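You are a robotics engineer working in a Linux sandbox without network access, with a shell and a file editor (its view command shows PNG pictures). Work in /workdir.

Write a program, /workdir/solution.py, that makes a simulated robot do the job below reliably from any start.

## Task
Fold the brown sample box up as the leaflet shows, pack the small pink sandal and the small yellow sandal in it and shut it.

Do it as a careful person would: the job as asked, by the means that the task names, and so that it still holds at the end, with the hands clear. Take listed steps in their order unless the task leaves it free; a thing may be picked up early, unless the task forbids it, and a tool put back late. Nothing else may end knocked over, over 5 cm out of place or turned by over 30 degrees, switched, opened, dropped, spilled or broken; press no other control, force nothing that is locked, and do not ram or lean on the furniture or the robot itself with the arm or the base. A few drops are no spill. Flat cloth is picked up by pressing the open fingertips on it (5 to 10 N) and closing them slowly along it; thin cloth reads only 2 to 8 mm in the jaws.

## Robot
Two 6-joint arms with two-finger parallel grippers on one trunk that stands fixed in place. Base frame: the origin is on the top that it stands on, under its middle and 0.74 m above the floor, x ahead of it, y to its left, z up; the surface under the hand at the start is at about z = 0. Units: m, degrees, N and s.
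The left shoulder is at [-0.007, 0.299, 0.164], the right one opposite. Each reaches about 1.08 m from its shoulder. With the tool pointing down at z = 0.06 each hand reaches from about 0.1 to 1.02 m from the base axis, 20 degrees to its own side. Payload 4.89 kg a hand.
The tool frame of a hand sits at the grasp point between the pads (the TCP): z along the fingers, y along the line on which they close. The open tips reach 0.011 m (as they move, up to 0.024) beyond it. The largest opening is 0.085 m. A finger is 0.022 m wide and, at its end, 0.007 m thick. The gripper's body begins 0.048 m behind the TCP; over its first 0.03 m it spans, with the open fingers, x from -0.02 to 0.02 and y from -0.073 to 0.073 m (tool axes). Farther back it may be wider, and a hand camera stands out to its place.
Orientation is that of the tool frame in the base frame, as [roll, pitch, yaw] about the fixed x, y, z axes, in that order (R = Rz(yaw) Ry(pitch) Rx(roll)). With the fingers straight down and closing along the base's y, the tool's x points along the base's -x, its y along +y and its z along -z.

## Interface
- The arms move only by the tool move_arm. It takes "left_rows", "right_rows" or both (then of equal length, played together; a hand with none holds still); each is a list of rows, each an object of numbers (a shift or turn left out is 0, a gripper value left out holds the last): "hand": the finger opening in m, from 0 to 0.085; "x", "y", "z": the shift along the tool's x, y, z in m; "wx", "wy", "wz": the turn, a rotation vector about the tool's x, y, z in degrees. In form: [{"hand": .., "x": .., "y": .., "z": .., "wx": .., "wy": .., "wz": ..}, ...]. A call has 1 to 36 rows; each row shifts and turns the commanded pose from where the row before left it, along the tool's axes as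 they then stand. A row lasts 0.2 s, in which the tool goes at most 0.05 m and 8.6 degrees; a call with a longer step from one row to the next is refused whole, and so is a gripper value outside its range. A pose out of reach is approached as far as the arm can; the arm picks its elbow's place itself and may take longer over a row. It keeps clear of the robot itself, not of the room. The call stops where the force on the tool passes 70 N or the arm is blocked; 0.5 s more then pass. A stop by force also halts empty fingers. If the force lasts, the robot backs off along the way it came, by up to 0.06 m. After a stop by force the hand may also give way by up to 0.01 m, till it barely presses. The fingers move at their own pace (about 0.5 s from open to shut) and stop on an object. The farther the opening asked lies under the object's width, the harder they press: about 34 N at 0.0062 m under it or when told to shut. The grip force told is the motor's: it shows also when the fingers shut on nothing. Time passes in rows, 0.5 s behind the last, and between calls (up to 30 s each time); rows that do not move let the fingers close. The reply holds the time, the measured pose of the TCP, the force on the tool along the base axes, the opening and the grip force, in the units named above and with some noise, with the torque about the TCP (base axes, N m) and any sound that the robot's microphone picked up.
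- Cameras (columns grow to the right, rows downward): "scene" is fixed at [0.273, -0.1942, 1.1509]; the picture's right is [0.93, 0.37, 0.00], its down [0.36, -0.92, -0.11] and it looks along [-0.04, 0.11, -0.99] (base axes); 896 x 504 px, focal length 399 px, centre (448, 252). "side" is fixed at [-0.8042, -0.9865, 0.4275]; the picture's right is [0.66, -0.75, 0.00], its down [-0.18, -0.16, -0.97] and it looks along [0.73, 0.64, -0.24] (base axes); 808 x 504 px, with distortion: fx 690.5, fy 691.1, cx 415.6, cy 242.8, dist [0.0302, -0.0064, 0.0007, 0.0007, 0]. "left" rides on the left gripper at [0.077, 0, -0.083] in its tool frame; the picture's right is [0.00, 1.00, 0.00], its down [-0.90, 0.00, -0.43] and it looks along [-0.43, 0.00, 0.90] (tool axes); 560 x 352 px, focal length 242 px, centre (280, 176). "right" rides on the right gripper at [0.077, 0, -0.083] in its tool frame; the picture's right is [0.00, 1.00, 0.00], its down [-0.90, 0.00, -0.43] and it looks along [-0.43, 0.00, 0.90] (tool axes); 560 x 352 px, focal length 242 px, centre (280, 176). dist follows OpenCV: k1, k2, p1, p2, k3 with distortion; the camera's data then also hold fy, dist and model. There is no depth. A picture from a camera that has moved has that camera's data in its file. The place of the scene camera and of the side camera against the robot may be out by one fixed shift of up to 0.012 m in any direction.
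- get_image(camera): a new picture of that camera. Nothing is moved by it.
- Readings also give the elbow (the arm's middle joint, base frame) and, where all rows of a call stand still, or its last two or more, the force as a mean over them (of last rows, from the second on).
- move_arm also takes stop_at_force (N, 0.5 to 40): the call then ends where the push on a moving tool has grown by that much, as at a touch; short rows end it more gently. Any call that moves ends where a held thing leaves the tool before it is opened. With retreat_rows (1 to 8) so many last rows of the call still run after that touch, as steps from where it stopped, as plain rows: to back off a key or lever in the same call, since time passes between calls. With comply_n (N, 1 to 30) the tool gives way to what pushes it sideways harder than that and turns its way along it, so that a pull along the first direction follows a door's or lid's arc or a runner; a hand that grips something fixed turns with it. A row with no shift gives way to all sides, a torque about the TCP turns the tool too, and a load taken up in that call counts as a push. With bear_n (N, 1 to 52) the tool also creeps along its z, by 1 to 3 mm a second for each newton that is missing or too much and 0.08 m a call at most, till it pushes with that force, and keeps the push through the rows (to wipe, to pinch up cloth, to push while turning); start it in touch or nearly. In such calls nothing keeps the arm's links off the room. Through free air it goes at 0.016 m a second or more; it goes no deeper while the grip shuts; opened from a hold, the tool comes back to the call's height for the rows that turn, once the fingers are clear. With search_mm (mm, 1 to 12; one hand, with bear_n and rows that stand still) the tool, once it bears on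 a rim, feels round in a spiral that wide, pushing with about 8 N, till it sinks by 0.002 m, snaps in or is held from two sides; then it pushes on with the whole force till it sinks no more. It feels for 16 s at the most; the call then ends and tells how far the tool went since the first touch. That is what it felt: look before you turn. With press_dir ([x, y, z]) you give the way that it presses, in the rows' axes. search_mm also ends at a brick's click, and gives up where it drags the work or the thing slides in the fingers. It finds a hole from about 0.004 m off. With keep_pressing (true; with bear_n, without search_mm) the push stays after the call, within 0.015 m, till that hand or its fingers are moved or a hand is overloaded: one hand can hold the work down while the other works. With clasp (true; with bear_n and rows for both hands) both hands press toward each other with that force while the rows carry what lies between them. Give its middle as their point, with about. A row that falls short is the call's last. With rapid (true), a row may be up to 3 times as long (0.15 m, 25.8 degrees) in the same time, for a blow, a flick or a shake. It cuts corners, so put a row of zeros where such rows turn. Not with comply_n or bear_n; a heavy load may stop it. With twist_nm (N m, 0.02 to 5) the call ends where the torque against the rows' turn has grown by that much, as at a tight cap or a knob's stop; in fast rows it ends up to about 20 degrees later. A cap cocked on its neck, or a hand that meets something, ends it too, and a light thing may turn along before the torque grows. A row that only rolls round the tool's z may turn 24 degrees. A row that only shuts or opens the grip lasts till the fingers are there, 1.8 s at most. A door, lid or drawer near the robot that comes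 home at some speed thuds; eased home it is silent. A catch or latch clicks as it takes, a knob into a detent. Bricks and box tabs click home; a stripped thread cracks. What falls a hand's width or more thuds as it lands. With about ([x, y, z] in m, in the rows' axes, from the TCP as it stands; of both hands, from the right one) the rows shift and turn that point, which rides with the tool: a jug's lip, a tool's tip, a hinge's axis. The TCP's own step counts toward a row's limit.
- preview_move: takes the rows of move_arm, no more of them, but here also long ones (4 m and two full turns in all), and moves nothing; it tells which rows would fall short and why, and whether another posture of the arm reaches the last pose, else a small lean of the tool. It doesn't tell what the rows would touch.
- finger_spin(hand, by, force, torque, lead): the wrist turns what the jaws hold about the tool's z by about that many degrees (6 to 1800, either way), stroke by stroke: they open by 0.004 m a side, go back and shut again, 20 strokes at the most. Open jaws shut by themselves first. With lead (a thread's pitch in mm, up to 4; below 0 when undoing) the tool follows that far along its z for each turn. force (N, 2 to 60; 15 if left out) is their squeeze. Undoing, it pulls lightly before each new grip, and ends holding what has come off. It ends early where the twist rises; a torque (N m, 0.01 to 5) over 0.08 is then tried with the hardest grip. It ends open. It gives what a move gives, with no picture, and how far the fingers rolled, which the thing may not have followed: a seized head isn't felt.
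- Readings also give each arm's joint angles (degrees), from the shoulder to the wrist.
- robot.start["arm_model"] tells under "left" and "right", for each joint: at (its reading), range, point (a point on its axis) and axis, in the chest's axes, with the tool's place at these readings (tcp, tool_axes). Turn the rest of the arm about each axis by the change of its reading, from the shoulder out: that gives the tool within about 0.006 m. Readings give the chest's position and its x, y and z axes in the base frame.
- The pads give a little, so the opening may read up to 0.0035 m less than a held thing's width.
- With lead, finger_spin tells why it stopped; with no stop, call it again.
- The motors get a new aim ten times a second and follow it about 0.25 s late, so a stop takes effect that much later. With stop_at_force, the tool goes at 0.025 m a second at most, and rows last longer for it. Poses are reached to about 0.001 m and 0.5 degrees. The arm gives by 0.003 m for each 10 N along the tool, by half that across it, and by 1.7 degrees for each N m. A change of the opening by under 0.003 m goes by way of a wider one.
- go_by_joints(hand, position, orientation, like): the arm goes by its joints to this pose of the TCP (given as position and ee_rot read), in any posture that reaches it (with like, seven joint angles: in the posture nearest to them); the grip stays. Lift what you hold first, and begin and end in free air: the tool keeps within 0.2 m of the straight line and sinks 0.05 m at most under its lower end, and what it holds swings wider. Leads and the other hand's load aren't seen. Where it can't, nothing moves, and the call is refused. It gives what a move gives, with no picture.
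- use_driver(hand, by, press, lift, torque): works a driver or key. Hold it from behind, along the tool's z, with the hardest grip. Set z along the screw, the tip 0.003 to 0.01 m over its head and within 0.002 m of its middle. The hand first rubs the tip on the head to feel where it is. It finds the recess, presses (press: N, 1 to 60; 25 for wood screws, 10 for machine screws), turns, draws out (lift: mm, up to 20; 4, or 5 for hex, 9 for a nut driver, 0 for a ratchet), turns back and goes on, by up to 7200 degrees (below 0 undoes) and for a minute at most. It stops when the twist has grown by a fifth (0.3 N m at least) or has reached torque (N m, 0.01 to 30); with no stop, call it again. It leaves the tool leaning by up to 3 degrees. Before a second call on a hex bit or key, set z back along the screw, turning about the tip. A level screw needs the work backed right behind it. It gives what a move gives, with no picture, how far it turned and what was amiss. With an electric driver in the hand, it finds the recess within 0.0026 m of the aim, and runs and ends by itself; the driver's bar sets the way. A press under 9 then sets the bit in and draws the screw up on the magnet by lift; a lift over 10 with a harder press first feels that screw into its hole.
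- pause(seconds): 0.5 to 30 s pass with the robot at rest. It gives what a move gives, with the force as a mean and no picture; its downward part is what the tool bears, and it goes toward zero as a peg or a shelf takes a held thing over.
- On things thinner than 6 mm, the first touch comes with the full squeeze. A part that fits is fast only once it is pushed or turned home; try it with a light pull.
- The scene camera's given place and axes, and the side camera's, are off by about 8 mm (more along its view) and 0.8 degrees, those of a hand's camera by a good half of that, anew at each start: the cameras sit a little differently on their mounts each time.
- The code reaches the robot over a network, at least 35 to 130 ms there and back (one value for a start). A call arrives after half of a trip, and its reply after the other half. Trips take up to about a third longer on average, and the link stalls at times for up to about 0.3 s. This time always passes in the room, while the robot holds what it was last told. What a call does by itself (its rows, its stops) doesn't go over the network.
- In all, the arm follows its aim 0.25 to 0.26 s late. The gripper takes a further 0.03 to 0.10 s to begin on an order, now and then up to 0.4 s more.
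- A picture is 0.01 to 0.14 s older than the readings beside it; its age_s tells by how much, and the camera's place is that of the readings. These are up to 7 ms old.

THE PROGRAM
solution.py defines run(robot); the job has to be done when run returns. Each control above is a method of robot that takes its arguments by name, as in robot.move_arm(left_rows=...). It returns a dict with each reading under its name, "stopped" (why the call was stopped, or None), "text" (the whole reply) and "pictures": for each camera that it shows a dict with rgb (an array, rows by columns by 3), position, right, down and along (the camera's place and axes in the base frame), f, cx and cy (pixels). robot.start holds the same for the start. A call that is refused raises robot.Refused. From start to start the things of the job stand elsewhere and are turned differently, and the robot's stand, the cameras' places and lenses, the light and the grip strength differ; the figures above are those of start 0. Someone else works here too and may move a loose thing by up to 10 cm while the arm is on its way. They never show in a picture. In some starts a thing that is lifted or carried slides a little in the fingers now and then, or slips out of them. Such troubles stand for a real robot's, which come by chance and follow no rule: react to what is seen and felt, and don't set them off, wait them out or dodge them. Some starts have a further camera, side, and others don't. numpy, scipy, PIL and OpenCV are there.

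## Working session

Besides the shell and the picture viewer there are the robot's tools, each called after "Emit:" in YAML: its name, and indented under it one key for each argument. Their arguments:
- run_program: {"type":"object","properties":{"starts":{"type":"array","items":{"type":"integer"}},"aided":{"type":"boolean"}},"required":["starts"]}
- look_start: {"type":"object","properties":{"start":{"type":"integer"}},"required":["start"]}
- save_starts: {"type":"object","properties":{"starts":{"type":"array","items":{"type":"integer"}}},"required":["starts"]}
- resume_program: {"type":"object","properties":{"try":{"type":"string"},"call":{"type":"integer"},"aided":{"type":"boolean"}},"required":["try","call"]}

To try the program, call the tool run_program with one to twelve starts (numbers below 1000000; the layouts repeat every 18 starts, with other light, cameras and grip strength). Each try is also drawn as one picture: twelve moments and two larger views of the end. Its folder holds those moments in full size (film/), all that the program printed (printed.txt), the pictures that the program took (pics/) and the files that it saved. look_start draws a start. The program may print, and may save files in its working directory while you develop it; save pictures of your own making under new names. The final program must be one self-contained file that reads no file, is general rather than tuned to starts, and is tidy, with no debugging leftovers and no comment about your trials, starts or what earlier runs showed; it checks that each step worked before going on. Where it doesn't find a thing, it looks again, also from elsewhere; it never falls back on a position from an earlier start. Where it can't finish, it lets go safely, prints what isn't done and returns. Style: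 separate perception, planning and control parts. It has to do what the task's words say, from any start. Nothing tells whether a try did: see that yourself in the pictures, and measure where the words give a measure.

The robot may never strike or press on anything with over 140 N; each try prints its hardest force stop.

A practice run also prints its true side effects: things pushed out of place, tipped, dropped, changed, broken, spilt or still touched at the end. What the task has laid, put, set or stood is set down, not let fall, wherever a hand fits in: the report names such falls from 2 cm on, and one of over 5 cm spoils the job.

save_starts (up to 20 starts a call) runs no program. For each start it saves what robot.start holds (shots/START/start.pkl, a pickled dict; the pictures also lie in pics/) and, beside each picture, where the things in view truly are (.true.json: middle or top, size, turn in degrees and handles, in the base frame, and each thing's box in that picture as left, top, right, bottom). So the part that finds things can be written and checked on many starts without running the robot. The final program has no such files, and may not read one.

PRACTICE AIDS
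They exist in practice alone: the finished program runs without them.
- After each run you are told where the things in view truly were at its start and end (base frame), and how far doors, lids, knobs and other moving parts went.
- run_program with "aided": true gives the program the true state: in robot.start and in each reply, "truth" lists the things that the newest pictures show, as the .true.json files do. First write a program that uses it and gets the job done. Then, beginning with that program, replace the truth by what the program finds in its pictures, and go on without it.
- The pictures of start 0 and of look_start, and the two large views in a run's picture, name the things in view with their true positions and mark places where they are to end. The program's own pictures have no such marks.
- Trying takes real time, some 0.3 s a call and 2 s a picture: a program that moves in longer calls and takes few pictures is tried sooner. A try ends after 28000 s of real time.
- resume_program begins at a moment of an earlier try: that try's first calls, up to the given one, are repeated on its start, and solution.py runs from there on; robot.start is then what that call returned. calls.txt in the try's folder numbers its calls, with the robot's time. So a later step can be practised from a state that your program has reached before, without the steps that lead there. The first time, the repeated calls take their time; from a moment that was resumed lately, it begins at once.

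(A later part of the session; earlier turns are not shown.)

```bash
cd /workdir; cat src/d_view.py src/e_fold.py src/f_pack.py
```

```text
# ----------------------------------------------------------------------------------------------
# Planning: looks and moves of the whole box
# ----------------------------------------------------------------------------------------------

HAND_CAMERA, SIGHT = vec(0.077, 0, -0.083), unit(vec(-0.22, 0, 0.97))
SIDE_PLACE, FRONT_PLACE, FLAP_PLACE = Place(0.2, -0.135, 28), Place(0.16, -0.13, -4), Place(0.16, -0.19, 45)
WING_PLACE, LID_PLACE = Place(0.155, -0.195, 65), Place(0.19, -0.13, 37)
WORK_PLACES = (SIDE_PLACE, FRONT_PLACE, FLAP_PLACE, WING_PLACE, LID_PLACE)


def viewpoints(target, distance, yaw):
    """Tool poses from which the hand's camera sees the target above the fingers, with the camera side near that yaw."""
    for aside in (0, 45, -45, 90, -90, 135, -135, 180):
        for lean, toward in ((0, 0), *((20, toward) for toward in range(0, 360, 45))):
            axes = pointing_down(yaw + aside, lean, toward)
            yield abs(aside) * 1e-4 + lean * 2e-4, [(target - axes @ (distance * SIGHT + HAND_CAMERA), axes, 0.0)]


def places_round(place, reach, turns):
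    """Places round the given one, the nearest first."""
    shifts = [(x, y, swing) for x in np.linspace(-reach, reach, 9) for y in np.linspace(-reach, reach, 9) for swing in turns]
    shifts.sort(key=lambda shift: math.hypot(shift[0], shift[1], 0.003 * shift[2]))
    return [Place(place.origin[0] + x, place.origin[1] + y, place.angle + swing) for x, y, swing in shifts]


def plan_route(room, box, goal, angles):
    """The box's places on its way to the goal, bent aside where that keeps it off other things."""
    swing, shift = wrap(goal.angle - box.angle), goal.origin - box.origin
    shares, routes = steps(0, 1, 1 / max(1, abs(swing) / 7, np.linalg.norm(shift) / 0.02)), []
    for bend in grid_over((-0.05, -0.05), (5, 5), 0.025).reshape(-1, 3):
        route = [Place(*(box.origin + share * shift + sind(180 * share) * bend)[:2], box.angle + share * swing) for share in shares]
        high, low = room.crowding(route, angles)
        routes.append((np.mean(20 * high + low) + 0.3 * np.linalg.norm(bend), route))
    return min(routes, key=lambda costed: costed[0])[1]


def drag_load(box, heaps):
    """The point at which the flat blank resists sliding: its middle, or nearer a heap that lies on it."""
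    depths = [Room([heap]).crowding([box], FLAT)[1][0] for heap in heaps]
    upon = [heaps[np.argmax(depths)][0] * vec(1, 1, 0)] if max(depths, default=0) > FRINGE else []
    return np.mean([box.at(0, -0.06), *upon * 2], 0)


def drag_paths(box, goal, load):
    """Closed fingertips slide the flat blank, in line with its load if they can. The card lags behind them."""
    shift = 1.45 * (goal.origin - box.origin)
    for u in (0, 0.05, -0.05):
        for v in (0.04, 0, -0.04, -0.115, -0.18, -0.23):
            for yaw in range(0, 360, 45):
                start = tip_pose(box.at(u, v, CARD), pointing_down(yaw))
                lever = abs(cross(unit(shift), box.at(u, v) - load)[2])
                yield 0.03 * lever + 0.006 * abs(u + 0.3 * shift @ box.u), [raised(start, HOVER), start, (start[0] + shift, *start[1:])]


def carry_paths(box, route, sides):
    """The box is slid along the route by a side wall."""
    for side in sides:
        for along in (0.0, 0.03, -0.03):
            for camera in (1, -1):
                crease = side_crease(box, side)
                held = crease.grasp(90, along, camera, 0.0)
                start = (held[0] + 0.016 * crease.out, held[1], 0.07)
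                yield abs(along) * 0.05, [backed(start, 0.06), start, (*held[:2], 0.035), held] + [
                    side_crease(stage, side).grasp(90, along, camera, 0.0) for stage in route]


# ----------------------------------------------------------------------------------------------
# Planning: the folds
# ----------------------------------------------------------------------------------------------

SIDE_FOLD, EAR_FOLD, WING_FOLD, FLAP_FOLD = 174, 165, 178, 120
EAR_GRIP, GUIDE_V, FLAP_REST, TUCK_GAP = (0.053, 0.034), 0.0745, 62, 23.5
FINGER, LEDGE, RAKE = 0.0065, (0.0145, 0.009), -4


class Crease:
    """A crease that lies on the table, with the panel that hangs on it."""

    def __init__(self, middle, out, reach):
        self.middle, self.out, self.reach = middle + CARD / 2 * UP, out, reach
        self.along = cross(UP, out)

    def ray(self, angle):
        return cosd(angle) * self.out + sind(angle) * UP

    def point(self, angle, radius, along=0.0):
        return self.middle + along * self.along + radius * self.ray(angle)

    def grasp(self, angle, along, camera, opening, radius=0.05):
        return self.point(angle, radius, along), frame(-self.ray(angle), camera * self.along), opening


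def side_crease(box, side):
    return Crease(box.at(side * HALF_U, 0), side * box.u, WALL + 0.0005)


def behind(angle):
    """Where upright closed fingertips stand from the spot that they touch on a panel at that angle."""
    share = np.interp(angle, (115, 150), (1, 0))
    return FINGER + share * (LEDGE[0] - FINGER), -share * LEDGE[1]


class Stroke:
    """Closed fingertips on a flat panel: they push on its edge while it rises, then on its back."""

    def __init__(self, crease, along, yaw, lean):
        self.crease, self.along, self.lean = crease, along, lean
        self.axes = pointing_down(azimuth(crease.out) + yaw)
        self.start = self.at(crease.reach + FINGER + 0.009, 0.006, RAKE)

    def at(self, out, up, lean=0.0, along=None):
        """The fingertips that far out from the crease and over the table."""
        crease = self.crease
        tip = crease.point(0, out, self.along if along is None else along) + (up - CARD / 2) * UP
        return tip_pose(tip, turn(crease.along, lean) @ self.axes)

    def prise(self, radius, depth):
        """The arc on which friction takes the edge along."""
        return [self.at(radius * cosd(angle) + FINGER, radius * sind(angle) - depth, RAKE)
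                for angle in (3, 7, 13, 20, 28, 36, 44, 52, 60, 68)]

    def pose(self, angle):
        reach = self.crease.reach
        if angle <= 90:
            return self.at(reach * cosd(angle) + LEDGE[0] - 0.002, max(0.002, reach * sind(angle) - 0.019))
        out, up = behind(angle)
        return self.at((reach - 0.008) * cosd(angle) + out - 0.002, (reach - 0.008) * sind(angle) + up,
                       self.lean * np.interp(angle, (90, 135), (0, 1)),
                       np.interp(angle, (90, 150), (self.along, np.clip(self.along, -0.055, 0.055))))

    def arc(self, first, last, size):
        return [self.pose(angle) for angle in steps(first, last, size)]


def strokes(crease, places, last):
    """The ways to fold a flat panel over; places tells, for each place along its edge, the ways to pin the card."""
    for along, holds in places.items():
        for lean in (0, 25):
            for yaw in (90, -90):
                stroke = Stroke(crease, along, yaw, lean)
                yield lean * 2e-4, [raised(stroke.start, 0.085), stroke.start] + stroke.arc(45, last, 45), holds, stroke


def side_strokes(box, side, last):
    crease = side_crease(box, side)
    return strokes(crease, {along: pins([crease.point(0, -depth, along) + CARD / 2 * UP for depth in (0.12, 0.15, 0.18)])
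                            for along in (0.0, -0.04, 0.04, -0.07, 0.07)}, last)


def wing_strokes(box, side, last):
    holds = pins([box.at(-side * u, v, CARD) for u in (0.02, 0.06) for v in (-0.175, -0.23, -0.28)])
    holds += pins([box.at(-side * u, -0.12, CARD) for u in (-0.02, 0.02)], 0.004)
    return strokes(Crease(box.at(side * WING_U, -0.2425), side * box.u, WING), dict.fromkeys((0.0, 0.025, -0.025), holds), last)


def flap_strokes(box, last):
    holds = pins([box.at(u, v, CARD) for u in (0.0, 0.05, -0.05) for v in (-0.165, -0.195)])
    return strokes(Crease(box.at(0, FLAP_V), -box.v, FLAP), dict.fromkeys((0.0, 0.03, -0.03, 0.055, -0.055), holds), last)


def ear_twists(box, side, end, first):
    """An ear is grasped from above and turned round its upright crease, lifted a little where it passes the flat wall's edge."""
    corner, out = box.at(side * HALF_U, end * EAR_V, EAR_GRIP[1]), side * box.u
    holds = pins([box.at(u, v, CARD) for u, v in ((0, 0.18), (0.08, 0.19), (-0.08, 0.19), (-side * 0.04, -end * 0.03),
                                                  (0, -0.18), (0.08, -0.22), (0.12, -0.25), (0.07, -0.335))])
    for lean in (0, 15, -15):
        for camera in (1, -1):
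            path = []
            for angle in (first, *steps(first, EAR_FOLD, 20)):
                ray = cosd(angle) * end * box.v - sind(angle) * out
                lift = bool(path) * np.interp(angle, (30, 70), (5, 0))
                axes = frame(-cosd(lean - lift) * UP - sind(lean - lift) * ray, camera * ray)
                radius = EAR_GRIP[0] - 0.01 * sind(lean) - EAR_GRIP[1] * sind(lift)
                path.append(tip_pose(corner + radius * ray + EAR_GRIP[0] * sind(lift) * UP, axes))
            yield abs(lean) * 2e-4, [backed(opened(path[0], 0.035), 0.06), *path[::2], path[-1]], holds, path


class FrontStroke(Stroke):
    """Leaning fingertips get under the inner wall, so that it takes the front wall up with it; then they lay it level."""

    def pose(self, angle):
        front, length = np.interp(angle, (50, 145), (0, 90)), INNER_V - 0.002 - HALF_V
        lean, reach = self.lean * np.interp(angle, (15, 65, 145, 170), (0, 1, 1, 0)), self.crease.reach
        if angle + lean <= 90:
            radius, out, up = reach, LEDGE[0] - 0.002, -0.019
        else:
            radius, out, up = np.interp(angle, (65, 130, 145, 176), (reach - 0.01, 0.031, 0.033, 0.04)), *behind(angle + lean)
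        height = CARD + length * sind(front) + radius * sind(angle) - out * sind(lean) + up * cosd(lean)
        return self.at(length * (cosd(front) - 1) + radius * cosd(angle) + out * cosd(lean) + up * sind(lean),
                       max(0.002 + FINGER * sind(lean), height), lean)

    def jaws(self, *stations):
        """The poses for stations (out, up, opening, lean) of the inner fingertip, with out counted from the box's middle."""
        poses = [(self.at(out - INNER_V + 0.002, up, lean), opening, lean) for out, up, opening, lean in stations]
        return [tip_pose(position + tip_reach(0) * axes[:, 2] + opening / 2 * self.crease.ray(-lean), axes, opening)
                for (position, axes, _), opening, lean in poses]

    def catch(self):
        """One finger holds the inner wall down while the other gets behind the front wall."""
        return self.jaws(*((0.052, 0.068, opening, 0) for opening in steps(0, 0.07, 0.01)), (0.052, 0.054, 0.07, 0))

    def catch_limp(self):
        """An inner wall that was folded before is smoothed out; it is too limp to lift the front wall far, so the jaws open early."""
        return self.jaws(*((out, up, 0, 0) for out, up in (
            (0.16, 0.12), (0.07, 0.12), (0.07, 0.06), (0.1, 0.04), (0.17, 0.03), (0.195, CARD), (0.195, 0.09), (0.22, 0.09),
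            (0.22, 0.006), (0.163, 0.031))), (0.15, 0.042, 0, 10), (0.125, 0.064, 0.02, 20), (0.099, 0.075, 0.04, 20), (0.051, 0.069, 0.04, 20))

    def roll(self):
        return self.jaws((0.052, 0.05, 0.038, 0), (0.056, 0.04, 0.032, 0), (0.063, 0.03, 0.025, 0), (0.072, 0.025, 0.016, 0))


def front_strokes(box):
    holds = pins([box.at(u, v, CARD) for u in (0.0, 0.035, -0.035) for v in (-0.03, -0.05)])
    for along in (0.02, 0.03):
        stroke = FrontStroke(Crease(box.at(0, INNER_V - 0.002), box.v, WALL), along, 90, 25)
        yield along - 0.02, [raised(stroke.start, 0.085), stroke.start, *stroke.arc(15, 176, 45), stroke.catch()[-1], stroke.roll()[-1]], holds, stroke


def rim_presses(box, side):
    """Closed fingertips on the rolled front wall's top, toward that side."""
    for u in (0.05, 0.065, 0.08):
        for lean in (0, 15, 30):
            for yaw in (0, 90, 180, 270):
                axes = pointing_down(box.angle + yaw, side * lean, box.angle)
                heel = (0.011 if yaw % 180 == 0 else FINGER) * sind(lean)
                pose = tip_pose(box.at(side * u, EAR_V - 0.003, RIM + heel), axes)
                yield lean * 1e-4 + u * 0.03, [raised(pose, 0.03), pose]


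def lid_point(box, swing, along, far):
    """A point of the lid, far from its crease, when it has swung that much; the back wall goes first."""
    crease = Crease(box.at(0, -HALF_V), -box.v, 0)
    hinge = crease.point(min(90, 0.97 * swing), -LID_V - HALF_V, along)
    return hinge + far * crease.ray(swing), crease


def lid_sweep(box, first, last):
    """The room that the lid, its wings and its flap pass through, as capsules."""
    lines = []
    for swing in (first, *steps(first, last, 12)):
        corner, crease = lid_point(box, swing, 0, LID)
        middle, front = (lid_point(box, swing, 0, far)[0] for far in (0.06, 0.136))
        inward = WING * crease.ray(swing + 90)
        lines += [(point - half * box.u, point + half * box.u) for point, half in
                  ((corner, 0.09), (corner + FLAP * crease.ray(swing + FLAP_REST), 0.078), (middle, 0.09))]
        lines += [(middle + inward + side * WING_U * box.u, front + inward + side * WING_U * box.u) for side in (1, -1)]
    return [(*line, 0.004) for line in lines]


def lid_lifts(box, ajar, packed):
    """The lid is taken by a wing and stood up with the back wall, so that both stay ajar."""
    holds = pins([sandal.at(-0.035, 0, CARD + SOLE_TOP) for sandal in packed]
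                 or [box.at(u, v, CARD) for u in (0.0, 0.05, -0.05) for v in (0.0, 0.035)])
    for side in (1, -1):
        for first, last in ((55, 140), (55, 125), (70, 135), (90, 135)):
            for camera in (1, -1):
                path = []
                for swing in np.linspace(ajar, 90, 13):
                    point, crease = lid_point(box, swing, side * WING_U, 0.1)
                    lean = first + (last - first) * swing / 90
                    path.append((point + 0.033 * crease.ray(swing + 90), frame(-crease.ray(lean), camera * crease.ray(lean + 90)), 0.0))
                yield (90 - last + first) * 1e-4 + (camera < 0) * 0.004, [backed(opened(path[0], 0.04), 0.06), *path[::4]], holds, path


def straddle(box, along, axes, gap):
    """Open jaws with one fingertip behind the back wall and the other on the lid, which gapes that much."""
    forward = axes[:, 1] * np.sign(axes[:, 1] @ box.v)
    reach = 0.085 * forward @ box.v
    front = box.at(along, reach - HALF_V - CARD / 2, RIM + (reach - CARD / 2) * sind(gap) / cosd(gap))
    return tip_pose(front - 0.0425 * forward, axes, 0.085)


def lid_pushes(box):
    """The fingers get behind the lid that is ajar and push it over, till they straddle its crease."""
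    holds = pins([box.at(u, EAR_V, RIM) for u in (0.095, -0.095)])
    for along in (0.0, 0.025, -0.025, 0.05, -0.05):
        for first in (0, 15):
            for last in (35, 30):
                for camera in (1, -1):
                    path = []
                    for swing in (18, *steps(18, 135, 6.5)):
                        back = np.interp(swing, (40, 120), (first, last))
                        axes = turn(box.u, back) @ frame(-UP, camera * box.u)
                        corner, crease = lid_point(box, swing, along, LID)
                        if swing < 90 - back:
                            path.append(touching(corner + 0.03 * axes[:, 2] - 0.008 * box.v, crease.ray(-back), axes))
                        else:
                            spot = corner - np.interp(swing, (105, 135), (0.03, 0.05)) * crease.ray(swing)
                            path.append(touching(spot + 0.004 * crease.ray(swing - 90), crease.ray(swing - 90), axes))
                    path.insert(0, (path[0][0] - 0.025 * box.v, *path[0][1:]))
                    forward = turn(box.u, last) @ box.v
                    for opening in (0.02, 0.04, 0.06, 0.085):
                        position, _, before = path[-1]
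                        path.append(tip_pose(position + tip_reach(before) * axes[:, 2] - (opening - before) / 2 * forward, axes, opening))
                    tuck = straddle(box, along, axes, TUCK_GAP)
                    path += [(tuck[0] - 0.008 * box.v + 0.012 * UP, *tuck[1:]), (tuck[0] - 0.005 * box.v, *tuck[1:]), tuck]
                    yield ((35 - last) * 8e-4 + abs(along) * 0.05, [backed(path[0], 0.1), *path[::4], straddle(box, along, axes, 0)],
                           holds, (path, along))


def flap_shoves(box, along):
    """The fingers' narrow side pushes the flap's edge in over the front wall."""
    for aside in (0, 15, -15):
        for camera in (1, -1):
            start, middle, end = (
                tip_pose(box.at(along, v + TIPS[0], RIM + 0.004 + TIPS[1] * abs(sind(aside))),
                         turn(box.v, aside) @ turn(box.u, -forward) @ frame(-UP, camera * box.v))
                for v, forward in ((0.125, 0), (0.092, 0), (GUIDE_V, 10)))
            yield abs(aside) * 1e-4 + (camera < 0) * 0.1, [raised(start, 0.05), start, middle, end]

# ----------------------------------------------------------------------------------------------
# Planning: the sandals
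# ----------------------------------------------------------------------------------------------

SANDAL_REACH = 0.09
PARTS = {"straps": (0.022, 0.052), "heel": (-0.037, 0.038)}
Grip = collections.namedtuple("Grip", "part flip lean tilt")
GRIPS = [Grip(part, flip, lean, tilt) for part in PARTS for flip in (0, 180) for lean in (0, 17, -17, 34, -34, 50, -50)
         for tilt in (0, 9, -9, 18, -18) if part == "straps" or not tilt]


def sandal_path(sandal, grip, ground=0.0):
    """Open jaws over a part of the sandal, then round it; the wrist leans along the sandal and tilts across it."""
    along, width = PARTS[grip.part]
    axes = turn(sandal.v, grip.lean) @ turn(sandal.u, grip.tilt) @ pointing_down(sandal.angle + grip.flip)
    height = ground + 0.003 + 0.011 * abs(sind(grip.lean)) + 0.033 * abs(sind(grip.tilt))
    grasp = sandal.at(along, 0, height) - tip_reach(width) * axes[:, 2], axes, width + 0.014
    return [raised(grasp, 0.125), grasp]


def grip_cost(grip, barred):
    return abs(grip.lean) * 2e-4 + abs(grip.tilt) * 7e-4 + 0.025 * (grip.part == "heel") + 0.05 * (grip.part == barred)


def plan_transfer(room, sandal, goals, grips, stands, barred=None):
    """The best way to take a sandal to one of the goals (cost, place, ground): score, and hand, grip, goal and the other hand's pose."""
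    best = (-1.0, None)
    for hand, others in stands.items():
        postures = Postures.along(hand, *[sandal_path(sandal, grip) for grip in grips])
        margins = room.scores(postures, 0.0, True)
        ranked = sorted(((min(margin, 0.008) - grip_cost(grip, barred), i) for i, (margin, grip) in enumerate(zip(margins, grips))
                         if margin > HOPELESS), reverse=True)
        for own, i in ranked[:8]:
            if own > best[0]:
                clear = [other for other in others if postures[i].margin_to(Postures.along(OTHER[hand], [other])).min() > 0]
                score, choice = plan_alone(room, [(cost, sandal_path(place, grips[i], ground)) for cost, place, ground in goals],
                                           {hand: clear}, True)
                if choice and own + min(0.0, score - 0.008) > best[0]:
                    best = (own + min(0.0, score - 0.008), (hand, grips[i], goals[choice[1]], choice[2]))
    return best


def room_beside(sandal, boxes):
    """The gap between a sandal and the blank, over the box's places."""
    points = np.array([sandal.at(u, v) for u, v in SOLE[::2]])
    return min(off_blank(box, points).min() for box in boxes)


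def parking_goals(room, boxes):
    """Free places that are out of the box's way and that an upright hand reaches."""
    places = [Place(x, y, angle) for x in np.arange(0.045, 0.34, 0.015) for y in np.arange(0.0, 0.28, 0.015) for angle in range(0, 360, 30)]
    ends = np.array([capsules(sandal_parts(place))[0] for place in places])
    gaps = np.min([capsule_gap((ends, vec(0.022, 0.034)), capsules(parts)) + slack
                   for parts, slack in ((room.things + POLE + FOOTINGS, 0.0), (room.fringed + POLE, 0.008))], 0)
    spare = [(min(gap, room_beside(place, boxes) - 0.02, 0.02), place) for gap, place in zip(gaps, places) if gap > 0]
    spare = [(gap, place) for gap, place in spare if gap > 0]
    if not spare:
        return []
    reach = np.max([room.scores(Postures.along("left", *[sandal_path(place, Grip("straps", flip, 0, 0)) for _, place in spare]), 0.0)
                    for flip in (0, 180)], 0)
    goals = [(0.004 - 0.2 * gap + 0.3 * np.clip(0.008 - margin, 0, 0.015), place, 0.0) for (gap, place), margin in zip(spare, reach)]
    return [min(alike_goals, key=lambda goal: goal[0]) for angle in range(0, 360, 30) for half in (True, False)
            if (alike_goals := [goal for goal in goals if goal[1].angle == wrap(angle) and (goal[1].origin[0] < 0.16) == half])]


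def packing_goals(box, others):
    """The places side by side in the box that no other sandal takes."""
    goals = [(0.0, Place(*box.at(u, -0.002)[:2], box.angle + swing), CARD) for u in (-0.033, 0.033) for swing in (90, -90)]
    return [goal for goal in goals if not any(goal[1].near(other, 0.05, 181) for other in others)]


def lies_in(box, sandal):
    u, v, _ = box.local(np.array([sandal.at(u, v) for u, v in SOLE])).T
    return (np.abs(u) < HALF_U).all() and (np.abs(v + 0.002) < HALF_V - 0.002).all()
```

```bash
cd /workdir; cat src/i_ctrl.py src/z_dev.py; cat tools/looks.py; cat /tmp/f2.py; cat exp/all.py; cat tools/t.sh
```

```text
# ----------------------------------------------------------------------------------------------
# Control: the arms
# ----------------------------------------------------------------------------------------------

class Arms:
    """Moves the hands along tool poses (position, axes, opening) and keeps track of their aims."""

    def __init__(self, robot):
        self.robot, self.reading = robot, robot.start
        self.aim = {hand: (*self.pose(hand), min(0.085, max(0.0, self.width(hand)))) for hand in HANDS}

    def pose(self, hand):
        return (vec(*self.reading[hand + "_position"]),
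                Rotation.from_euler("xyz", self.reading[hand + "_ee_rot"], degrees=True).as_matrix())

    def force(self, hand):
        return vec(*self.reading[hand + "_contact_force"])

    def width(self, hand):
        return self.reading[hand + "_gripper_width"]

    def astray(self, hand, way):
        slack = 0.006 + 0.0005 * np.linalg.norm(self.force(hand)) + 0.02 * way
        return np.linalg.norm(self.pose(hand)[0] - self.aim[hand][0]) > slack

    @staticmethod
    def between(start, path, step, swing):
        """The path cut into rows."""
        rows = []
        for pose in path:
            twist = Rotation.from_matrix(start[1].T @ pose[1]).as_rotvec()
            count = max(1, math.ceil(np.linalg.norm(pose[0] - start[0]) / step - 1e-9),
                        math.ceil(math.degrees(np.linalg.norm(twist)) / swing - 1e-9))
            rows += [(start[0] + (pose[0] - start[0]) * i / count,
                      start[1] @ Rotation.from_rotvec(twist * i / count).as_matrix(), pose[2])
                     for i in range(1, count + 1)]
            start = pose
        return rows

    def send(self, hand, poses, **options):
        rows, (position, axes, opening) = [], self.aim[hand]
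        for pose in poses:
            change = (*(axes.T @ (pose[0] - position)), *Rotation.from_matrix(axes.T @ pose[1]).as_rotvec(degrees=True))
            rows.append(dict(zip(("x", "y", "z", "wx", "wy", "wz"), map(float, change))))
            if abs(pose[2] - opening) > 1e-6:
                rows[-1]["hand"] = float(pose[2])
            position, axes, opening = pose
        self.reading = self.robot.move_arm(**{hand + "_rows": rows}, **options)
        way = np.linalg.norm(poses[-1][0] - self.aim[hand][0])
        self.aim[hand] = poses[-1]
        stopped, done = self.reading["stopped"], len(poses)
        if stopped:
            self.aim[OTHER[hand]] = (*self.pose(OTHER[hand]), self.aim[OTHER[hand]][2])
            row = re.search(r"row (\d+)", stopped)
            done = min(done, int(row.group(1))) if row else done
        if stopped or self.astray(hand, way):
            self.aim[hand] = (*self.pose(hand), poses[done - 1][2])
            stopped = stopped or "fell short"
        return stopped, done

    def move(self, hand, *path, step=0.04, swing=7.5, settle=0, **options):
        """Follows the path; returns why it ended early, or None. A card's edge that leaves the pads is no stop."""
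        rows, hold = self.between(self.aim[hand], path, step, swing), self.aim[OTHER[hand]]
        rows += [rows[-1]] * settle
        for _ in range(len(rows) // 36 + 12):
            stopped, done = self.send(hand, rows[:36], **options)
            if stopped and "held thing" not in stopped:
                return stopped
            if stopped:
                self.send(OTHER[hand], [hold])
            rows = self.between(self.aim[hand], rows[done - 1:], step, swing) if stopped else rows[done:]
            if not rows:
                return None
        return "stopped again and again"

    def must(self, hand, *path, **options):
        stopped = self.move(hand, *path, **options)
        if stopped:
            raise Failed(f"the {hand} hand was stopped ({stopped})")

    def push(self, hand, direction, force, shifts):
        """Pushes that way with a steady force while the hand makes the shifts."""
        position, axes, opening = self.aim[hand]
        self.send(hand, [(position + shift, axes, opening) for shift in shifts],
                  bear_n=force, press_dir=[float(part) for part in direction @ axes])
        position, axes = self.pose(hand)
        self.aim[hand] = (position + 0.0004 * force * direction * (not self.reading["stopped"]), axes, opening)

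    def settle(self, hand, pose):
        """Goes to a pose in free air and takes the place it reads there as its aim."""
        self.must(hand, pose, settle=2)
        self.aim[hand] = (*self.pose(hand), pose[2])

    def grip(self, hand, opening, settle=2):
        self.move(hand, (*self.aim[hand][:2], opening), settle=settle)
        return self.width(hand)

    def reach(self, room, goals, load=0.0):
        """Brings the hands through free air to their goals."""
        legs = plan_legs(room, self.aim, {**self.aim, **goals}, load)
        if legs is None:
            raise Failed("no free path for the hands")
        for hand, path in legs:
            self.must(hand, *path, step=0.048, swing=8.3, settle=1)
            self.aim[hand] = (*self.pose(hand), path[-1][2])

    def stands(self, room, hands=HANDS):
        """For each of the hands, where the other one may stand meanwhile."""
        return {hand: [self.aim[OTHER[hand]], *free_rests(room, OTHER[hand])] for hand in hands}

    def bear_down(self, hand, pose, force):
        depth = force / 4500
        for _ in range(4):
            self.must(hand, raised(pose, -depth), step=0.005)
            if self.force(hand)[2] > force - 4:
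                return
            depth += (force - self.force(hand)[2]) / 2800
        raise Failed("the card isn't felt under the fingertips")

    def pin(self, hand, pose, force):
        self.must(hand, backed(raised(pose, 0.004), 0.04), raised(pose, 0.004))
        self.bear_down(hand, pose, force)

    def unpin(self, hand, pose):
        self.must(hand, raised(pose, 0.002), raised(pose, 0.012), backed(raised(pose, 0.012), HOVER - 0.012))

    def let_go(self):
        """Lets go of the card and takes the hands up."""
        for hand in sorted(HANDS, key=lambda hand: -self.pose(hand)[0][2]):
            low = self.aim[hand] = (*self.pose(hand), self.aim[hand][2])
            if low[0][2] > 0.13 and self.width(hand) < low[2] + 0.0015:
                continue
            rise = [raised(low, 0.01), raised(low, max(0.03, 0.15 - low[0][2]))]
            if self.width(hand) < 0.0012:
                self.move(hand, *rise)
                continue
            for opening in (np.clip(self.width(hand) + 0.008, 0.055, 0.085), 0.085):
                self.move(hand, (*low[:2], self.aim[hand][2]), step=0.02)
                self.grip(hand, opening, 3)
                self.move(hand, *[opened(pose, opening) for pose in rise], step=0.02)
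                if opening == 0.085 or self.grip(hand, 0.0, 3) < 0.0012:
                    break



import time, pickle, json, sys, base64, traceback
np.set_printoptions(suppress=True,linewidth=200)
_AIM=open('aims.txt','w'); _LOG=open('log.txt','w')
def log(*a): _print(*a,file=_LOG,flush=True)
_print=print; _T0=time.time(); LIMIT=2400
def print(*a): log('PRINT',*a); _print(*a)
SHORT={'front':'fw','top':'wt','inner':'iw','back':'bw','lid':'lid','flap':'lf'}
for _s,_n in ((1,'l'),(-1,'r')): SHORT.update({('side',_s):_n+'s',('wing',_s):_n+'lw',('ear',_s,1):_n+'fe',('ear',_s,-1):_n+'be'})
class Spy:
    def __init__(s,robot):
        s.job=None; s.r=robot; s.start=robot.start; s.n=0; s.T={}; s.take(robot.start); s.Refused=robot.Refused; s.t=0; s.last=''
    def mark(s):
        j=s.job; d={k:v for k,v in vars(j).items() if k not in('robot','arms') and not callable(v)}
        P=lambda p:p and (*map(float,p.origin[:2]),float(p.angle))
        d['box']=P(j.box); d['sandals']={c:P(p) for c,p in j.sandals.items()}; d['aim']=j.arms.aim; d['packed']={c:P(p) for c,p in j.packed.items()}
        _print(json.dumps([s.n,base64.b64encode(pickle.dumps(d)).decode()]),file=_AIM,flush=True)
    def take(s,rep):
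        if 'truth' in rep: s.T.update({t['name'].replace('brown sample box','').strip() or 'box':t for t in rep['truth']})
        s.t=rep.get('time',getattr(s,'t',0))
    def __getattr__(s,k):
        def f(**kw):
            if time.time()-_T0>LIMIT: raise TimeoutError('WATCHDOG')
            t0=time.time(); rep=getattr(s.r,k)(**kw); t0=time.time()-t0
            if k!='preview_move': s.n+=1
            s.take(rep)
            if k=='move_arm':
                who=[fr for fr in traceback.extract_stack() if fr.name not in('f','send','move','must','grip','settle','push','bear_down')][-1]
                nt=[l[:170] for l in rep['text'].split('\n') if l and not re.match(r'(time|left_|right_|chest|left joints|right joints)',l) and 'stops so far' not in l]
                h=[h for h in HANDS if h+'_rows' in kw][0]; B=s.job.box or Place(0,0,0); A=angles(s); old=set(s.last.split()); s.last=A; x=s.T.get('box')
                log(' #%d'%s.n,who.name,h[0],len(kw[h+'_rows']),(B.local(np.array(rep[h+'_position']))*1000).round().astype(int),'F',(np.array(rep[h+'_contact_force'])@B.axes).round(1 if who.name=='raise_panel' else 0).astype(float if who.name=='raise_panel' else int),'w%.1f'%(rep[h+'_gripper_width']*1000),
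                    x and (B.local(np.array(x['centre']))[:2]*1000).round().astype(int),x and round(wrap(x['yaw']+180-B.angle)),x and x['tilt'] or '',' '.join(a for a in A.split() if a not in old),'SLOW%.0f'%t0 if t0>6+len(kw[h+'_rows']) else '',*nt)
            return rep
        return f
def true_angles(spy): return {(''.join(w[0] for w in k.split()) if ' ' in k else k):v['now'] for k,v in spy.T.items() if 'now' in v}
def angles(spy): return ' '.join('%s=%.0f'%(k,v) for k,v in sorted(true_angles(spy).items()) if abs(v)>0.7)+''.join(' shirt=%.0f,%.0f'%tuple(2*round(500*x) for x in t['centre'][:2]) for k,t in spy.T.items() if k=='grey t-shirt')
def true_box(spy):
    T=spy.T; b=T['box']; az=b['yaw']+180; B=Place(*b['centre'][:2],az); d=[]
    for k,t in T.items():
        if k in('lid flap','inner wall','lid') and 'pivot' in t and t['pivot'][2]<0.006:
            l=B.local(np.array(t['pivot'])); d.append((l[1],l[0]))
    if d:
        d=np.array(d); az-=math.degrees((d[:,0]*d[:,1]).sum()/(d[:,0]**2).sum())
    return Place(*b['centre'][:2],az)
def true_sandal(spy,c):
    t=spy.T.get('small %s sandal'%c); return t and Place(*t['centre'][:2],t['yaw'])
fmt=lambda p:p and '(%.0f,%.0f,%.1f)'%(*p.origin[:2]*1000,p.angle)
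dif=lambda a,b:a and b and '[%.1f %.1f %.1f]'%(*b.local(a.origin)[:2]*1000,wrap(a.angle-b.angle))
def begin(robot):
    spy=Spy(robot); job=spy.job=Job(spy); G=globals()
    if RESUME:
        spy.n=RESUME[0]; d=pickle.loads(base64.b64decode(RESUME[1])); job.arms.aim=d.pop('aim'); vars(job).update(d)
        job.box=job.box and Place(*job.box); job.sandals={c:Place(*p) for c,p in job.sandals.items()}; job.packed={c:Place(*job.packed[c]) if isinstance(job.packed,dict) else Place(*job.box.local(job.sandals[c].origin)[:2],job.sandals.pop(c).angle-job.box.angle) for c in job.packed}
    def wrapf(name,after):
        old=G[name]
        def new(*a,**k):
            t=time.time(); r=old(*a,**k); after(r,time.time()-t,*a); return r
        G[name]=new
    def seen(f,t,*a):
        A=true_angles(spy)
        log('FIT #%d t%.0f'%(spy.n,spy.t),fmt(f.box),'box' in spy.T and dif(f.box,true_box(spy)),f.agreed,f.denied,(f.spread[:3]*(1000,1000,1)).round(1),'' if f.sound else 'UNSOUND',
            ' '.join('%s=%.0f/%.0f'%(SHORT[c],v,A.get(SHORT[c],999)) for c,v in f.angles.items() if abs(v)>2 or abs(A.get(SHORT[c],0))>2).replace('/999',''),'%.1fs'%t)
    wrapf('track_box',seen)
    wrapf('plan_pair',lambda r,t,*a:log('pair',round(r[0],3),r[1] and (r[1][0],int(r[1][1]),int(r[1][2])),'%.1fs'%t))
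    wrapf('plan_transfer',lambda r,t,*a:log('transfer',round(r[0],3),r[1] and (r[1][0],*r[1][1],fmt(r[1][2][1])),'%.1fs'%t))
    wrapf('plan_legs',lambda r,t,*a:(t>2 or r is None) and log('legs',r and [h for h,p in r],'%.1fs'%t))
    def ss(r,t,views,c,low,high):
        T=true_sandal(spy,c)
        if high[0]-low[0]<0.2 or (r and T and not r.near(T,0.012,10)): log('sandal',c,fmt(r),dif(r,T),T and (spy.T['small %s sandal'%c]['centre'][2],spy.T['small %s sandal'%c]['tilt']))
    wrapf('search_sandal',ss)
    old=job.persist
    def persist(what,done,action,*a):
        def act():
            log('STEP',what,'#%d t%.0f'%(spy.n,spy.t),time.strftime('%X'),fmt(job.box),'box' in spy.T and dif(job.box,true_box(spy))); spy.mark(); action()
        old(what,done,act,*a)
    job.persist=persist
    return spy,job
def run(robot):
    spy,job=begin(robot)
    try: main(spy,job)
    except Exception as e: log('EXC',repr(e)[:300],[(f.name,f.lineno) for f in traceback.extract_tb(e.__traceback__)])
    spy.mark(); log('END #%d t%.0f'%(spy.n,spy.t),time.strftime('%X'),angles(spy))
exec(open('/workdir/tools/visenv.py').read())
import base64
SHORT={'front':'fw','top':'wt','inner':'iw','back':'bw','lid':'lid','flap':'lf'}
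for _s,_n in ((1,'l'),(-1,'r')): SHORT.update({('side',_s):_n+'s',('wing',_s):_n+'lw',('ear',_s,1):_n+'fe',('ear',_s,-1):_n+'be'})
LONG={v:k for k,v in SHORT.items()}
def state(run,k=-1):
    L=[json.loads(l) for l in open(f'/workdir/runs/{run}/aims.txt')]; return pickle.loads(base64.b64decode(L[k][1]))
def looks(run):
    d=f'/workdir/runs/{run}'; fs=[f for f in sorted(glob.glob(d+'/pics/*.png')) if '/000_' not in f]
    ns=[int(l.split()[0]) for l in open(d+'/calls.txt') if 'get_image' in l]; pic=dict(zip(ns,fs)); M=state(run)['mounts']
    for l in open(d+'/log.txt'):
        if l.startswith('FIT'):
            n=int(l.split()[1][1:]); x,y,a=map(float,re.search(r'\((.*?)\)',l)[1].split(','))
            est,tru=dict(FLAT),dict(FLAT)
            for k,e,t in re.findall(r'(\w+)=(-?\d+)(?:/(-?\d+))?',l): est[LONG[k]]=float(e); tru[LONG[k]]=float(t or e)
            f=[pic[i] for i in range(n-2,n+1) if i in pic]
            yield n,f,Place(x/1000,y/1000,a),est,tru,M
exec(open('/workdir/tools/looks.py').read())
st=state('086_start23'); 
print([(np.round(h[0]*1000),np.round(h[1]*1000),round(h[2]*1000)) for h in st['heaps']], st['sandals'], st['box'])
room=Room(st['heaps'],[p for s in st['sandals'].values() for p in sandal_parts(Place(*s))])
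box=Place(*st['box'])
places=places_round(box,0.1,(0,)); ov=Room(st['heaps']).crowding(places,FLAT)[1]; goal=places[np.argmin(ov)]; print(ov[0],ov.min(),goal.origin)
options=list(drag_paths(box,goal,drag_load(box,st['heaps'])))
costs=vec(*[c for c,_ in options])
for hand in HANDS:
    P=Postures.along(hand,*[p for _,p in options]); s=room.scores(P,0*costs)
    print(hand,np.round(1000*s.reshape(18,8).max(1)))
    print(plan_alone(room,options,{hand:[st['aim'][OTHER[hand]],*free_rests(room,OTHER[hand])]})[0],len(free_rests(room,OTHER[hand])))
print(np.round(1000*costs[::8]))
def main(spy,job): job.work()
#!/bin/bash
# terse log of last n runs
for i in $(seq $1 -1 1); do /workdir/tools/s.sh $i | grep -E "^runs|PRINT|EXC|END|UNSOUND|stopped|SLOW|slid|slip|thud|fell|^FIT.*/" | cut -c1-200; done; date
```

```bash
cd /workdir; cat src/a_vision.py
```

```text
# ----------------------------------------------------------------------------------------------
# Perception
# ----------------------------------------------------------------------------------------------

CAMERAS = ("scene", "left", "right")
MOUNT_DOUBT = np.array([(0.008, 0.008, 0.016, 0.8, 0.8, 0.8, 0.3), *[(0.004, 0.004, 0.009, 0.4, 0.4, 0.4, 0.3)] * 2])
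WORK_AREA, TABLE_EDGE = (vec(-0.06, -0.45), vec(0.42, 0.38)), -0.045


def lookup(image, pixels):
    """The image's values at the pixels; zero beyond its border."""
    flat = pixels.astype(np.float32).reshape(len(pixels), -1, 2)
    return cv2.remap(image, flat, None, cv2.INTER_LINEAR).reshape(pixels.shape[:-1])


class View:
    """A picture, sorted by colour, with its camera. The mount holds that camera's shift, turn and edge bias."""

    def __init__(self, name, picture, mounts):
        self.camera, self.mounts = CAMERAS.index(name), mounts
        self.position = vec(*picture["position"])
        self.axes = frame(vec(*picture["along"]), vec(*picture["right"]))
        self.focal, self.centre = picture["f"], vec(picture["cx"], picture["cy"]) - 0.5
        rgb = cv2.GaussianBlur(np.asarray(picture["rgb"], np.float32), (0, 0), 0.8) + 4
        self.red, self.blue = (np.log(rgb[..., i] / rgb[..., 1]) for i in (0, 2))
        self.light = rgb[..., 1]
        self.card = self.where((self.red > 0.06) & (self.red < 0.5) & (self.blue < -0.16) & (self.blue > -0.7))
        self.green = self.where((self.red < -0.13) & (self.blue < -0.02))
        self.known = self.card + self.green
        self.straps = {"pink": self.where((self.red > 0.17) & (self.blue > -0.04)),
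                       "yellow": self.where((self.red > -0.05) & (self.red < 0.4) & (self.blue < -0.6))}
        self.pale = np.maximum(self.where(self.red > 0) * np.clip(4 * self.blue + 1.7, 0.1, 1), self.straps["yellow"])
        self.pale += np.log(np.maximum(self.light, 60) / np.median(self.light))

    def where(self, condition):
        return (condition & (self.light > 22)).astype(np.float32)

    def in_camera(self, points, mounts=None):
        mount = (self.mounts if mounts is None else mounts)[self.camera]
        return ((points - self.position) @ self.axes - mount[:3]) @ Rotation.from_rotvec(mount[3:6], degrees=True).as_matrix()

    def pixels(self, points, mounts=None):
        local = self.in_camera(points, mounts)
        return self.centre + self.focal * local[..., :2] / np.maximum(local[..., 2:], 0.02)

    def sample(self, image, points):
        return lookup(image, self.pixels(points))


def outline(view, frames):
    """Points along the box's outline in the view: their panel, place in the blank, pixel and outward direction."""
    hulls, samples = [], []
    for panel, (slab, axes, origin) in enumerate(zip(SLABS, *frames)):
        corners = view.pixels(slab @ axes.T + origin)
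        first = cv2.convexHull(corners.astype(np.float32), returnPoints=False).ravel()
        second = np.roll(first, -1)
        edges = corners[second] - corners[first]
        lengths = np.hypot(*edges.T) + 1e-9
        normals = edges[:, ::-1] * vec(1, -1) / lengths[:, None]
        hulls.append((normals, dots(normals, corners[first])))
        for a, b, length, normal in zip(slab[first], slab[second], lengths, normals):
            count = int(min(length / 4, np.linalg.norm(b - a) / 0.005))
            samples += [(panel, *(a + (b - a) * (i + 0.5) / count), *normal) for i in range(count)]
    samples = np.array(samples)
    panels, spots, normals = samples[:, 0].astype(int), samples[:, 1:4], samples[:, 4:]
    points = placed(frames, panels, spots)
    pixels = view.pixels(points)
    probes = pixels + vec(0, 4, -2.5)[:, None, None] * normals
    apart = np.min([(probes @ sides.T - offsets).max(-1) for sides, offsets in hulls], 0)
    kept = (apart[0] > -0.05) & (apart[1] > 2.5) & (apart[2] < -0.5) & (view.in_camera(points)[:, 2] > 0.05)
    kept &= ((pixels > 0) & (pixels < view.light.shape[::-1])).all(1)
    return panels[kept], spots[kept], pixels[kept], normals[kept]


def placed(frames, panels, spots):
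    return np.einsum("nij,nj->ni", frames[0][panels], spots) + frames[1][panels]


def card_edges(view, pixels, normals, reach):
    """How far out from each pixel the card gives way to the green ground; not a number where that isn't seen."""
    offsets = np.arange(-reach - 3, reach + 4.0)
    line = pixels[:, None] + offsets[:, None] * normals[:, None]
    red, card, green = lookup(view.red, line) + 0.05, lookup(view.card, line) > 0.7, lookup(view.green, line) > 0.7
    before, after = red[:, 3:-4], red[:, 4:-3]
    found = (before > 0) & (after <= 0) & (card[:, 1:-6] | card[:, :-7]) & (green[:, 6:-1] | green[:, 7:])
    places = np.where(found, offsets[3:-4] + before / np.maximum(before - after, 1e-6), np.inf)
    nearest = places[np.arange(len(places)), np.argmin(np.abs(places), 1)]
    return np.where(np.isfinite(nearest), nearest, np.nan)


class Fit:
    """The box's place and crease angles that make its outline agree with the views.

    The state holds x, y, the turn and the creases' angles, and with calibrate also the cameras' mounts."""

    def __init__(self, views, box, angles, loose=(), calibrate=False):
        self.views, self.size = views, 3 + len(CREASES)
        self.state = self.expected = vec(*box.origin[:2], box.angle, *[angles[crease] for crease in CREASES])
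        self.doubt = vec(0.01, 0.01, 3, *[15 if crease in loose else 4 if abs(angles[crease]) > 8 else 0.7 for crease in CREASES])
        if calibrate:
            self.state, self.doubt = np.append(self.state, views[0].mounts), np.append(self.doubt, MOUNT_DOUBT)
            self.expected = np.append(self.expected, 0 * MOUNT_DOUBT)
        self.refine(*(0.02, 0.012) * calibrate, 0.012, 0.007, 0.004, 0.003)
        self.box, self.angles = self.unpacked(self.state)
        self.agreed, self.denied = votes(views, self.box, self.angles)
        self.merit = self.agreed - self.denied
        self.plausible = self.agreed > max(40, 5 * self.denied)
        self.sound = self.plausible and (self.spread[:3] < (0.0012, 0.0012, 0.6)).all()

    @staticmethod
    def unpacked(state):
        return Place(*state[:3]), dict(zip(CREASES, state[3:]))

    def frames(self, state):
        return panel_frames(*self.unpacked(state))

    def mounts(self, state):
        return state[self.size:].reshape(3, -1) if len(state) > self.size else self.views[0].mounts

    def matches(self, reach):
        for view in self.views:
            panels, spots, pixels, normals = outline(view, self.frames(self.state))
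            if len(panels):
                pixel = np.median(view.in_camera(placed(self.frames(self.state), panels, spots))[:, 2]) / view.focal
                span = int(np.clip(reach / pixel, 3, 25))
                out = card_edges(view, pixels, normals, span)
                seen = ~np.isnan(out)
                yield view, panels[seen], spots[seen], (pixels + out[:, None] * normals)[seen], normals[seen], span

    def misses(self, state, matches):
        frames, mounts = self.frames(state), self.mounts(state)
        return np.concatenate([np.zeros(0)] + [
            dots(view.pixels(placed(frames, panels, spots), mounts) - pixels, normals) + mounts[view.camera, 6]
            for view, panels, spots, pixels, normals, _ in matches])

    def refine(self, *reaches):
        """Finds the edges within each reach of the outline in turn, and moves the outline onto them."""
        for reach in reaches:
            matches = list(self.matches(reach))
            misses = self.misses(self.state, matches)
            slopes = np.column_stack([(self.misses(self.state + 0.01 * step, matches) - misses) / 0.01
                                      for step in np.diag(self.doubt)])
            spans = np.concatenate([np.zeros(0)] + [np.full(len(match[1]), match[-1]) for match in matches])
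            offset, change = (self.state - self.expected) / self.doubt, np.zeros(len(self.state))
            for share in (1.0, 0.5, 0.3, 0.2, 0.2):
                weights = 0.3 / (1 + ((misses + slopes @ change) / (share * spans)) ** 2) ** 2
                covariance = np.linalg.inv(slopes.T * weights @ slopes + np.eye(len(change)))
                change = -covariance @ (slopes.T @ (weights * misses) + offset)
            self.state = self.state + change * self.doubt
            self.spread = np.sqrt(np.diag(covariance)) * self.doubt
            self.views[0].mounts[:] = self.mounts(self.state)


def votes(views, box, angles):
    """At how many points of the box's outline the views bear it out, and at how many they don't."""
    frames, agreed, denied = panel_frames(box, angles), 0, 0
    for view in views:
        _, _, pixels, normals = outline(view, frames)
        if len(pixels):
            met = np.abs(card_edges(view, pixels, normals, 3)) < 2
            wrong = (lookup(view.green, pixels - 2.5 * normals) > 0.7) | (lookup(view.card, pixels + 3 * normals) > 0.7)
            agreed, denied = agreed + met.sum(), denied + (wrong & ~met).sum()
    return agreed, denied


def best_place(layers, low, high, angles, cell):
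    """The place between low and high, and the turn, at which a pattern meets the most evidence.

    Each layer has points of the pattern, their weights, and a function that gives the evidence at places in the room."""
    margin = math.ceil(max(np.hypot(*points[:, :2].T).max() for points, _, _ in layers) / cell) + 1
    nx, ny = np.ceil((high - low) / cell).astype(int) + 1
    grid, terms = grid_over(low - margin * cell, (nx + 2 * margin, ny + 2 * margin), cell), []
    for points, weights, evidence in layers:
        maps = {height: evidence(grid + height * UP) for height in set(points[:, 2])}
        terms += [maps[height] * np.float32(weight) for height, weight in zip(points[:, 2], weights + np.zeros(len(points)))]
    points, best = np.concatenate([layer[0] for layer in layers]), (-np.inf,)
    for angle in angles:
        total = np.zeros((nx, ny), np.float32)
        for term, (i, j, _) in zip(terms, np.rint(points @ turn(UP, angle).T / cell).astype(int) + margin):
            total += term[i:i + nx, j:j + ny]
        i, j = np.unravel_index(np.argmax(total), total.shape)
        best = max(best, (total[i, j], low[0] + cell * i, low[1] + cell * j, angle))
    return Place(*best[1:])


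def search_box(views, angles, low, high, turns):
    """Roughly where the box lies: card on its panels and none round it."""
    frames, inside, around = panel_frames(Place(0, 0, 0), angles), [], []
    shadows = [cv2.convexHull((slab @ axes.T + origin)[:, :2].astype(np.float32)) for slab, axes, origin in zip(SLABS, *frames)]
    for panel, axes, origin in zip(PANELS.values(), *frames):
        corners = np.array([(*corner, CARD) for corner in panel[3]]) @ axes.T + origin
        for a, b in zip(corners, np.roll(corners, -1, 0)):
            out = unit(cross(b - a, axes[:, 2]))
            out *= np.sign(out @ (a - corners.mean(0)))
            for share in np.arange(0.008, np.linalg.norm(b - a), 0.02):
                point = a + share * unit(b - a)
                free = [far for far in (0.008, 0.025) if all(
                    cv2.pointPolygonTest(shadow, tuple((point + far * out)[:2]), True) < -0.004 for shadow in shadows)]
                around += [point + far * out for far in free]
                inside += [point - far * out for far in free or (0.01,)]
    points = np.array(inside + around)
    points[:, 2] = np.round(points[:, 2] / 0.02) * 0.02

    def evidence(places):
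        return sum(view.sample(view.card - view.green, places) for view in views)

    return best_place([(points, np.repeat([1.0, -1.0], [len(inside), len(around)]), evidence)], low, high, turns, 0.006)


def ear_angle(views, box, angles, ear):
    """The angle at which a hand's camera shows the flutes of the ear's upper edge; None if none does."""
    (_, side, end), panel, best = ear, list(PANELS).index(ear), (0.2, None)
    lines = np.array([[(side * (HALF_U + EAR_OUTLINE[-1][1]), end * (EAR_V + far), CARD / 2 + aside)
                       for far in np.linspace(0.008, 0.042, 35)] for aside in (0, 0.005, -0.005)])
    for angle in np.arange(-48.0, 112.0, 2.0):
        axes, origins = panel_frames(box, {**angles, ear: angle})
        edge, *beside = lines @ axes[panel].T + origins[panel]
        for view in (view for view in views if view.camera):
            light = np.log(view.sample(view.light, edge) + 1)
            clear = (view.sample(view.known, np.array(beside)) > 0.7).all(0) & (view.in_camera(edge)[:, 2] > 0.05)
            ripple = np.median(np.abs(light[6:] + light[:-6] - 2 * light[3:-3]) * clear[3:-3])
            best = max(best, (ripple, angle), key=lambda scored: scored[0])
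    return best[1]


def refolded(fit, loose):
    """Tries other angles for one crease after another, while a good part of the outline is denied."""
    for _ in range(3):
        if fit.denied < 15:
            break
        changes = [(crease, fit.angles[crease] + sign * size) for crease in CREASES if crease in loose or not fit.plausible
                   for size in (4, 8, 15, 25, 40, 60, 85) for sign in (1, -1)]
        changes = [change for change in changes if min(-5, fit.angles[change[0]]) < change[1] < 115]
        changes.sort(key=lambda change: -np.subtract(*votes(fit.views, fit.box, {**fit.angles, change[0]: change[1]})))
        fits = [Fit(fit.views, fit.box, {**fit.angles, crease: angle}, {crease}) for crease, angle in changes[:3]]
        fits = [other for other in fits if other.agreed > fit.agreed + 10 and other.denied < fit.denied - 8]
        if not fits:
            break
        fit = max(fits, key=lambda other: other.merit)
    return fit


def track_box(views, box, angles, guesses):
    """The best fit near the box's last place, or farther off. Each guess tells angles that creases may have now, the likeliest first."""
    loose = {crease for guess in guesses for crease in guess}

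    def best_near(place):
        fits = [Fit(views, place, {**angles, **guess}, loose) for guess in guesses]
        best, unchanged = max(fits, key=lambda fit: fit.merit - 2 * fits.index(fit)), fits[guesses.index({})]
        if abs(best.merit - unchanged.merit) < 5 and any(abs(best.angles[crease] - unchanged.angles[crease]) > 25 for crease in loose):
            best.sound = False
        return best

    fit = best_near(box)
    if not fit.plausible:
        place = search_box(views, fit.angles, box.origin[:2] - 0.14, box.origin[:2] + 0.14, box.angle + np.arange(-60, 61, 4))
        fit = max(fit, best_near(place), key=lambda other: other.merit)
    fit = refolded(fit, loose)
    for ear in EARS:
        if fit.angles["side", ear[1]] > 60 and (ear in loose or 0 < angles[ear] < 70):
            seen = ear_angle(views, fit.box, fit.angles, ear)
            if seen is not None and abs(seen - fit.angles[ear]) > 10:
                other = Fit(views, fit.box, {**fit.angles, ear: seen})
                fit = other if other.merit > fit.merit - 8 else fit
    return fit


ON_STRAPS = np.array([(u, v, z) for u in (0.01, 0.016, 0.022, 0.037, 0.042, 0.047)
                      for v, z in ((0, 0.028), (0.009, 0.028), (-0.009, 0.028), (0.018, 0.022), (-0.018, 0.022))])
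OFF_STRAPS = np.array([(u, v, 0.028) for u in (-0.006, 0.001, 0.03, 0.055, 0.062) for v in (0, 0.009, -0.009)]
                      + [(u, v, 0.022) for u in (0.01, 0.022, 0.037, 0.047) for v in (0.029, -0.029)])


def shows_sandal(views, colour, sandal):
    """Whether a view from above shows the straps at that place."""
    for view in views:
        on, off = (view.sample(view.straps[colour], points @ sandal.axes.T + sandal.origin).mean() for points in (ON_STRAPS, OFF_STRAPS))
        if on - off > 0.4 and unit(view.position - sandal.origin)[2] > 0.6:
            return True
    return False


def search_sandal(views, colour, low, high):
    """The sandal's place, by its straps and its sole's outline; None if no view shows it."""
    along = np.roll(SOLE, -1, 0) - np.roll(SOLE, 1, 0)
    outward = along[:, ::-1] * vec(-1, 1) / np.hypot(*along.T)[:, None]

    def straps(places):
        return sum(view.sample(view.straps[colour], places) for view in views) * (places[..., 0] > TABLE_EDGE)

    def sole(places):
        return sum(view.sample(view.pale, places) for view in views)

    sandal = Place(0, 0, 0)
    for cell, turns in ((0.004, np.arange(0, 360, 10)), (0.001, np.arange(-12, 13, 1.5))):
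        rim = np.array([(*point, SOLE_TOP) for side in (-1, 1) for point in SOLE + side * (cell + 0.001) * outward])
        sandal = best_place([(ON_STRAPS, 1.0, straps), (OFF_STRAPS, -0.7, straps), (rim, np.repeat([0.6, -0.6], len(SOLE)), sole)],
                            low, high, sandal.angle + turns, cell)
        low, high = sandal.origin[:2] - 0.008, sandal.origin[:2] + 0.008
    return sandal if shows_sandal(views, colour, sandal) else None


def find_heaps(views, box, sandals):
    """Domes (two ends, radius) over whatever else stands on the table ahead of the robot."""
    cell = 0.01
    grid = grid_over((0.17, -0.72), (46, 110), cell)

    def open_to(view, height):
        ground = view.position + (grid + height * UP - view.position) * view.position[2] / (view.position[2] - height)
        known = [(off_blank(box, ground) < cell) & (view.sample(view.card, ground) > 0.5)]
        known += [(np.abs(sandal.local(ground)) < (0.08, 0.04, 1)).all(-1) for sandal in sandals]
        return np.any(known, 0) | (view.sample(view.green * (view.red > -0.6), ground) > 0.5)

    free = np.all([np.any([open_to(view, height) for view in views], 0) for height in (0.0, 0.04)], 0)
    patches, _ = ndimage.label(free)
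    depth = cell * (ndimage.distance_transform_edt(patches != np.argmax(np.bincount(patches[free]))) - 0.5)
    left, domes = depth.copy(), []
    while left.max() > 0.012 and len(domes) < 60:
        spot = np.unravel_index(np.argmax(left), left.shape)
        top = min(0.6 * depth[spot], 0.15 - depth[spot])
        domes.append((grid[spot] + min(0.0, top) * UP, grid[spot] + top * UP, depth[spot]))
        left[np.linalg.norm(grid - grid[spot], axis=-1) + depth < 1.1 * depth[spot] + 0.014] = 0
    return domes
```

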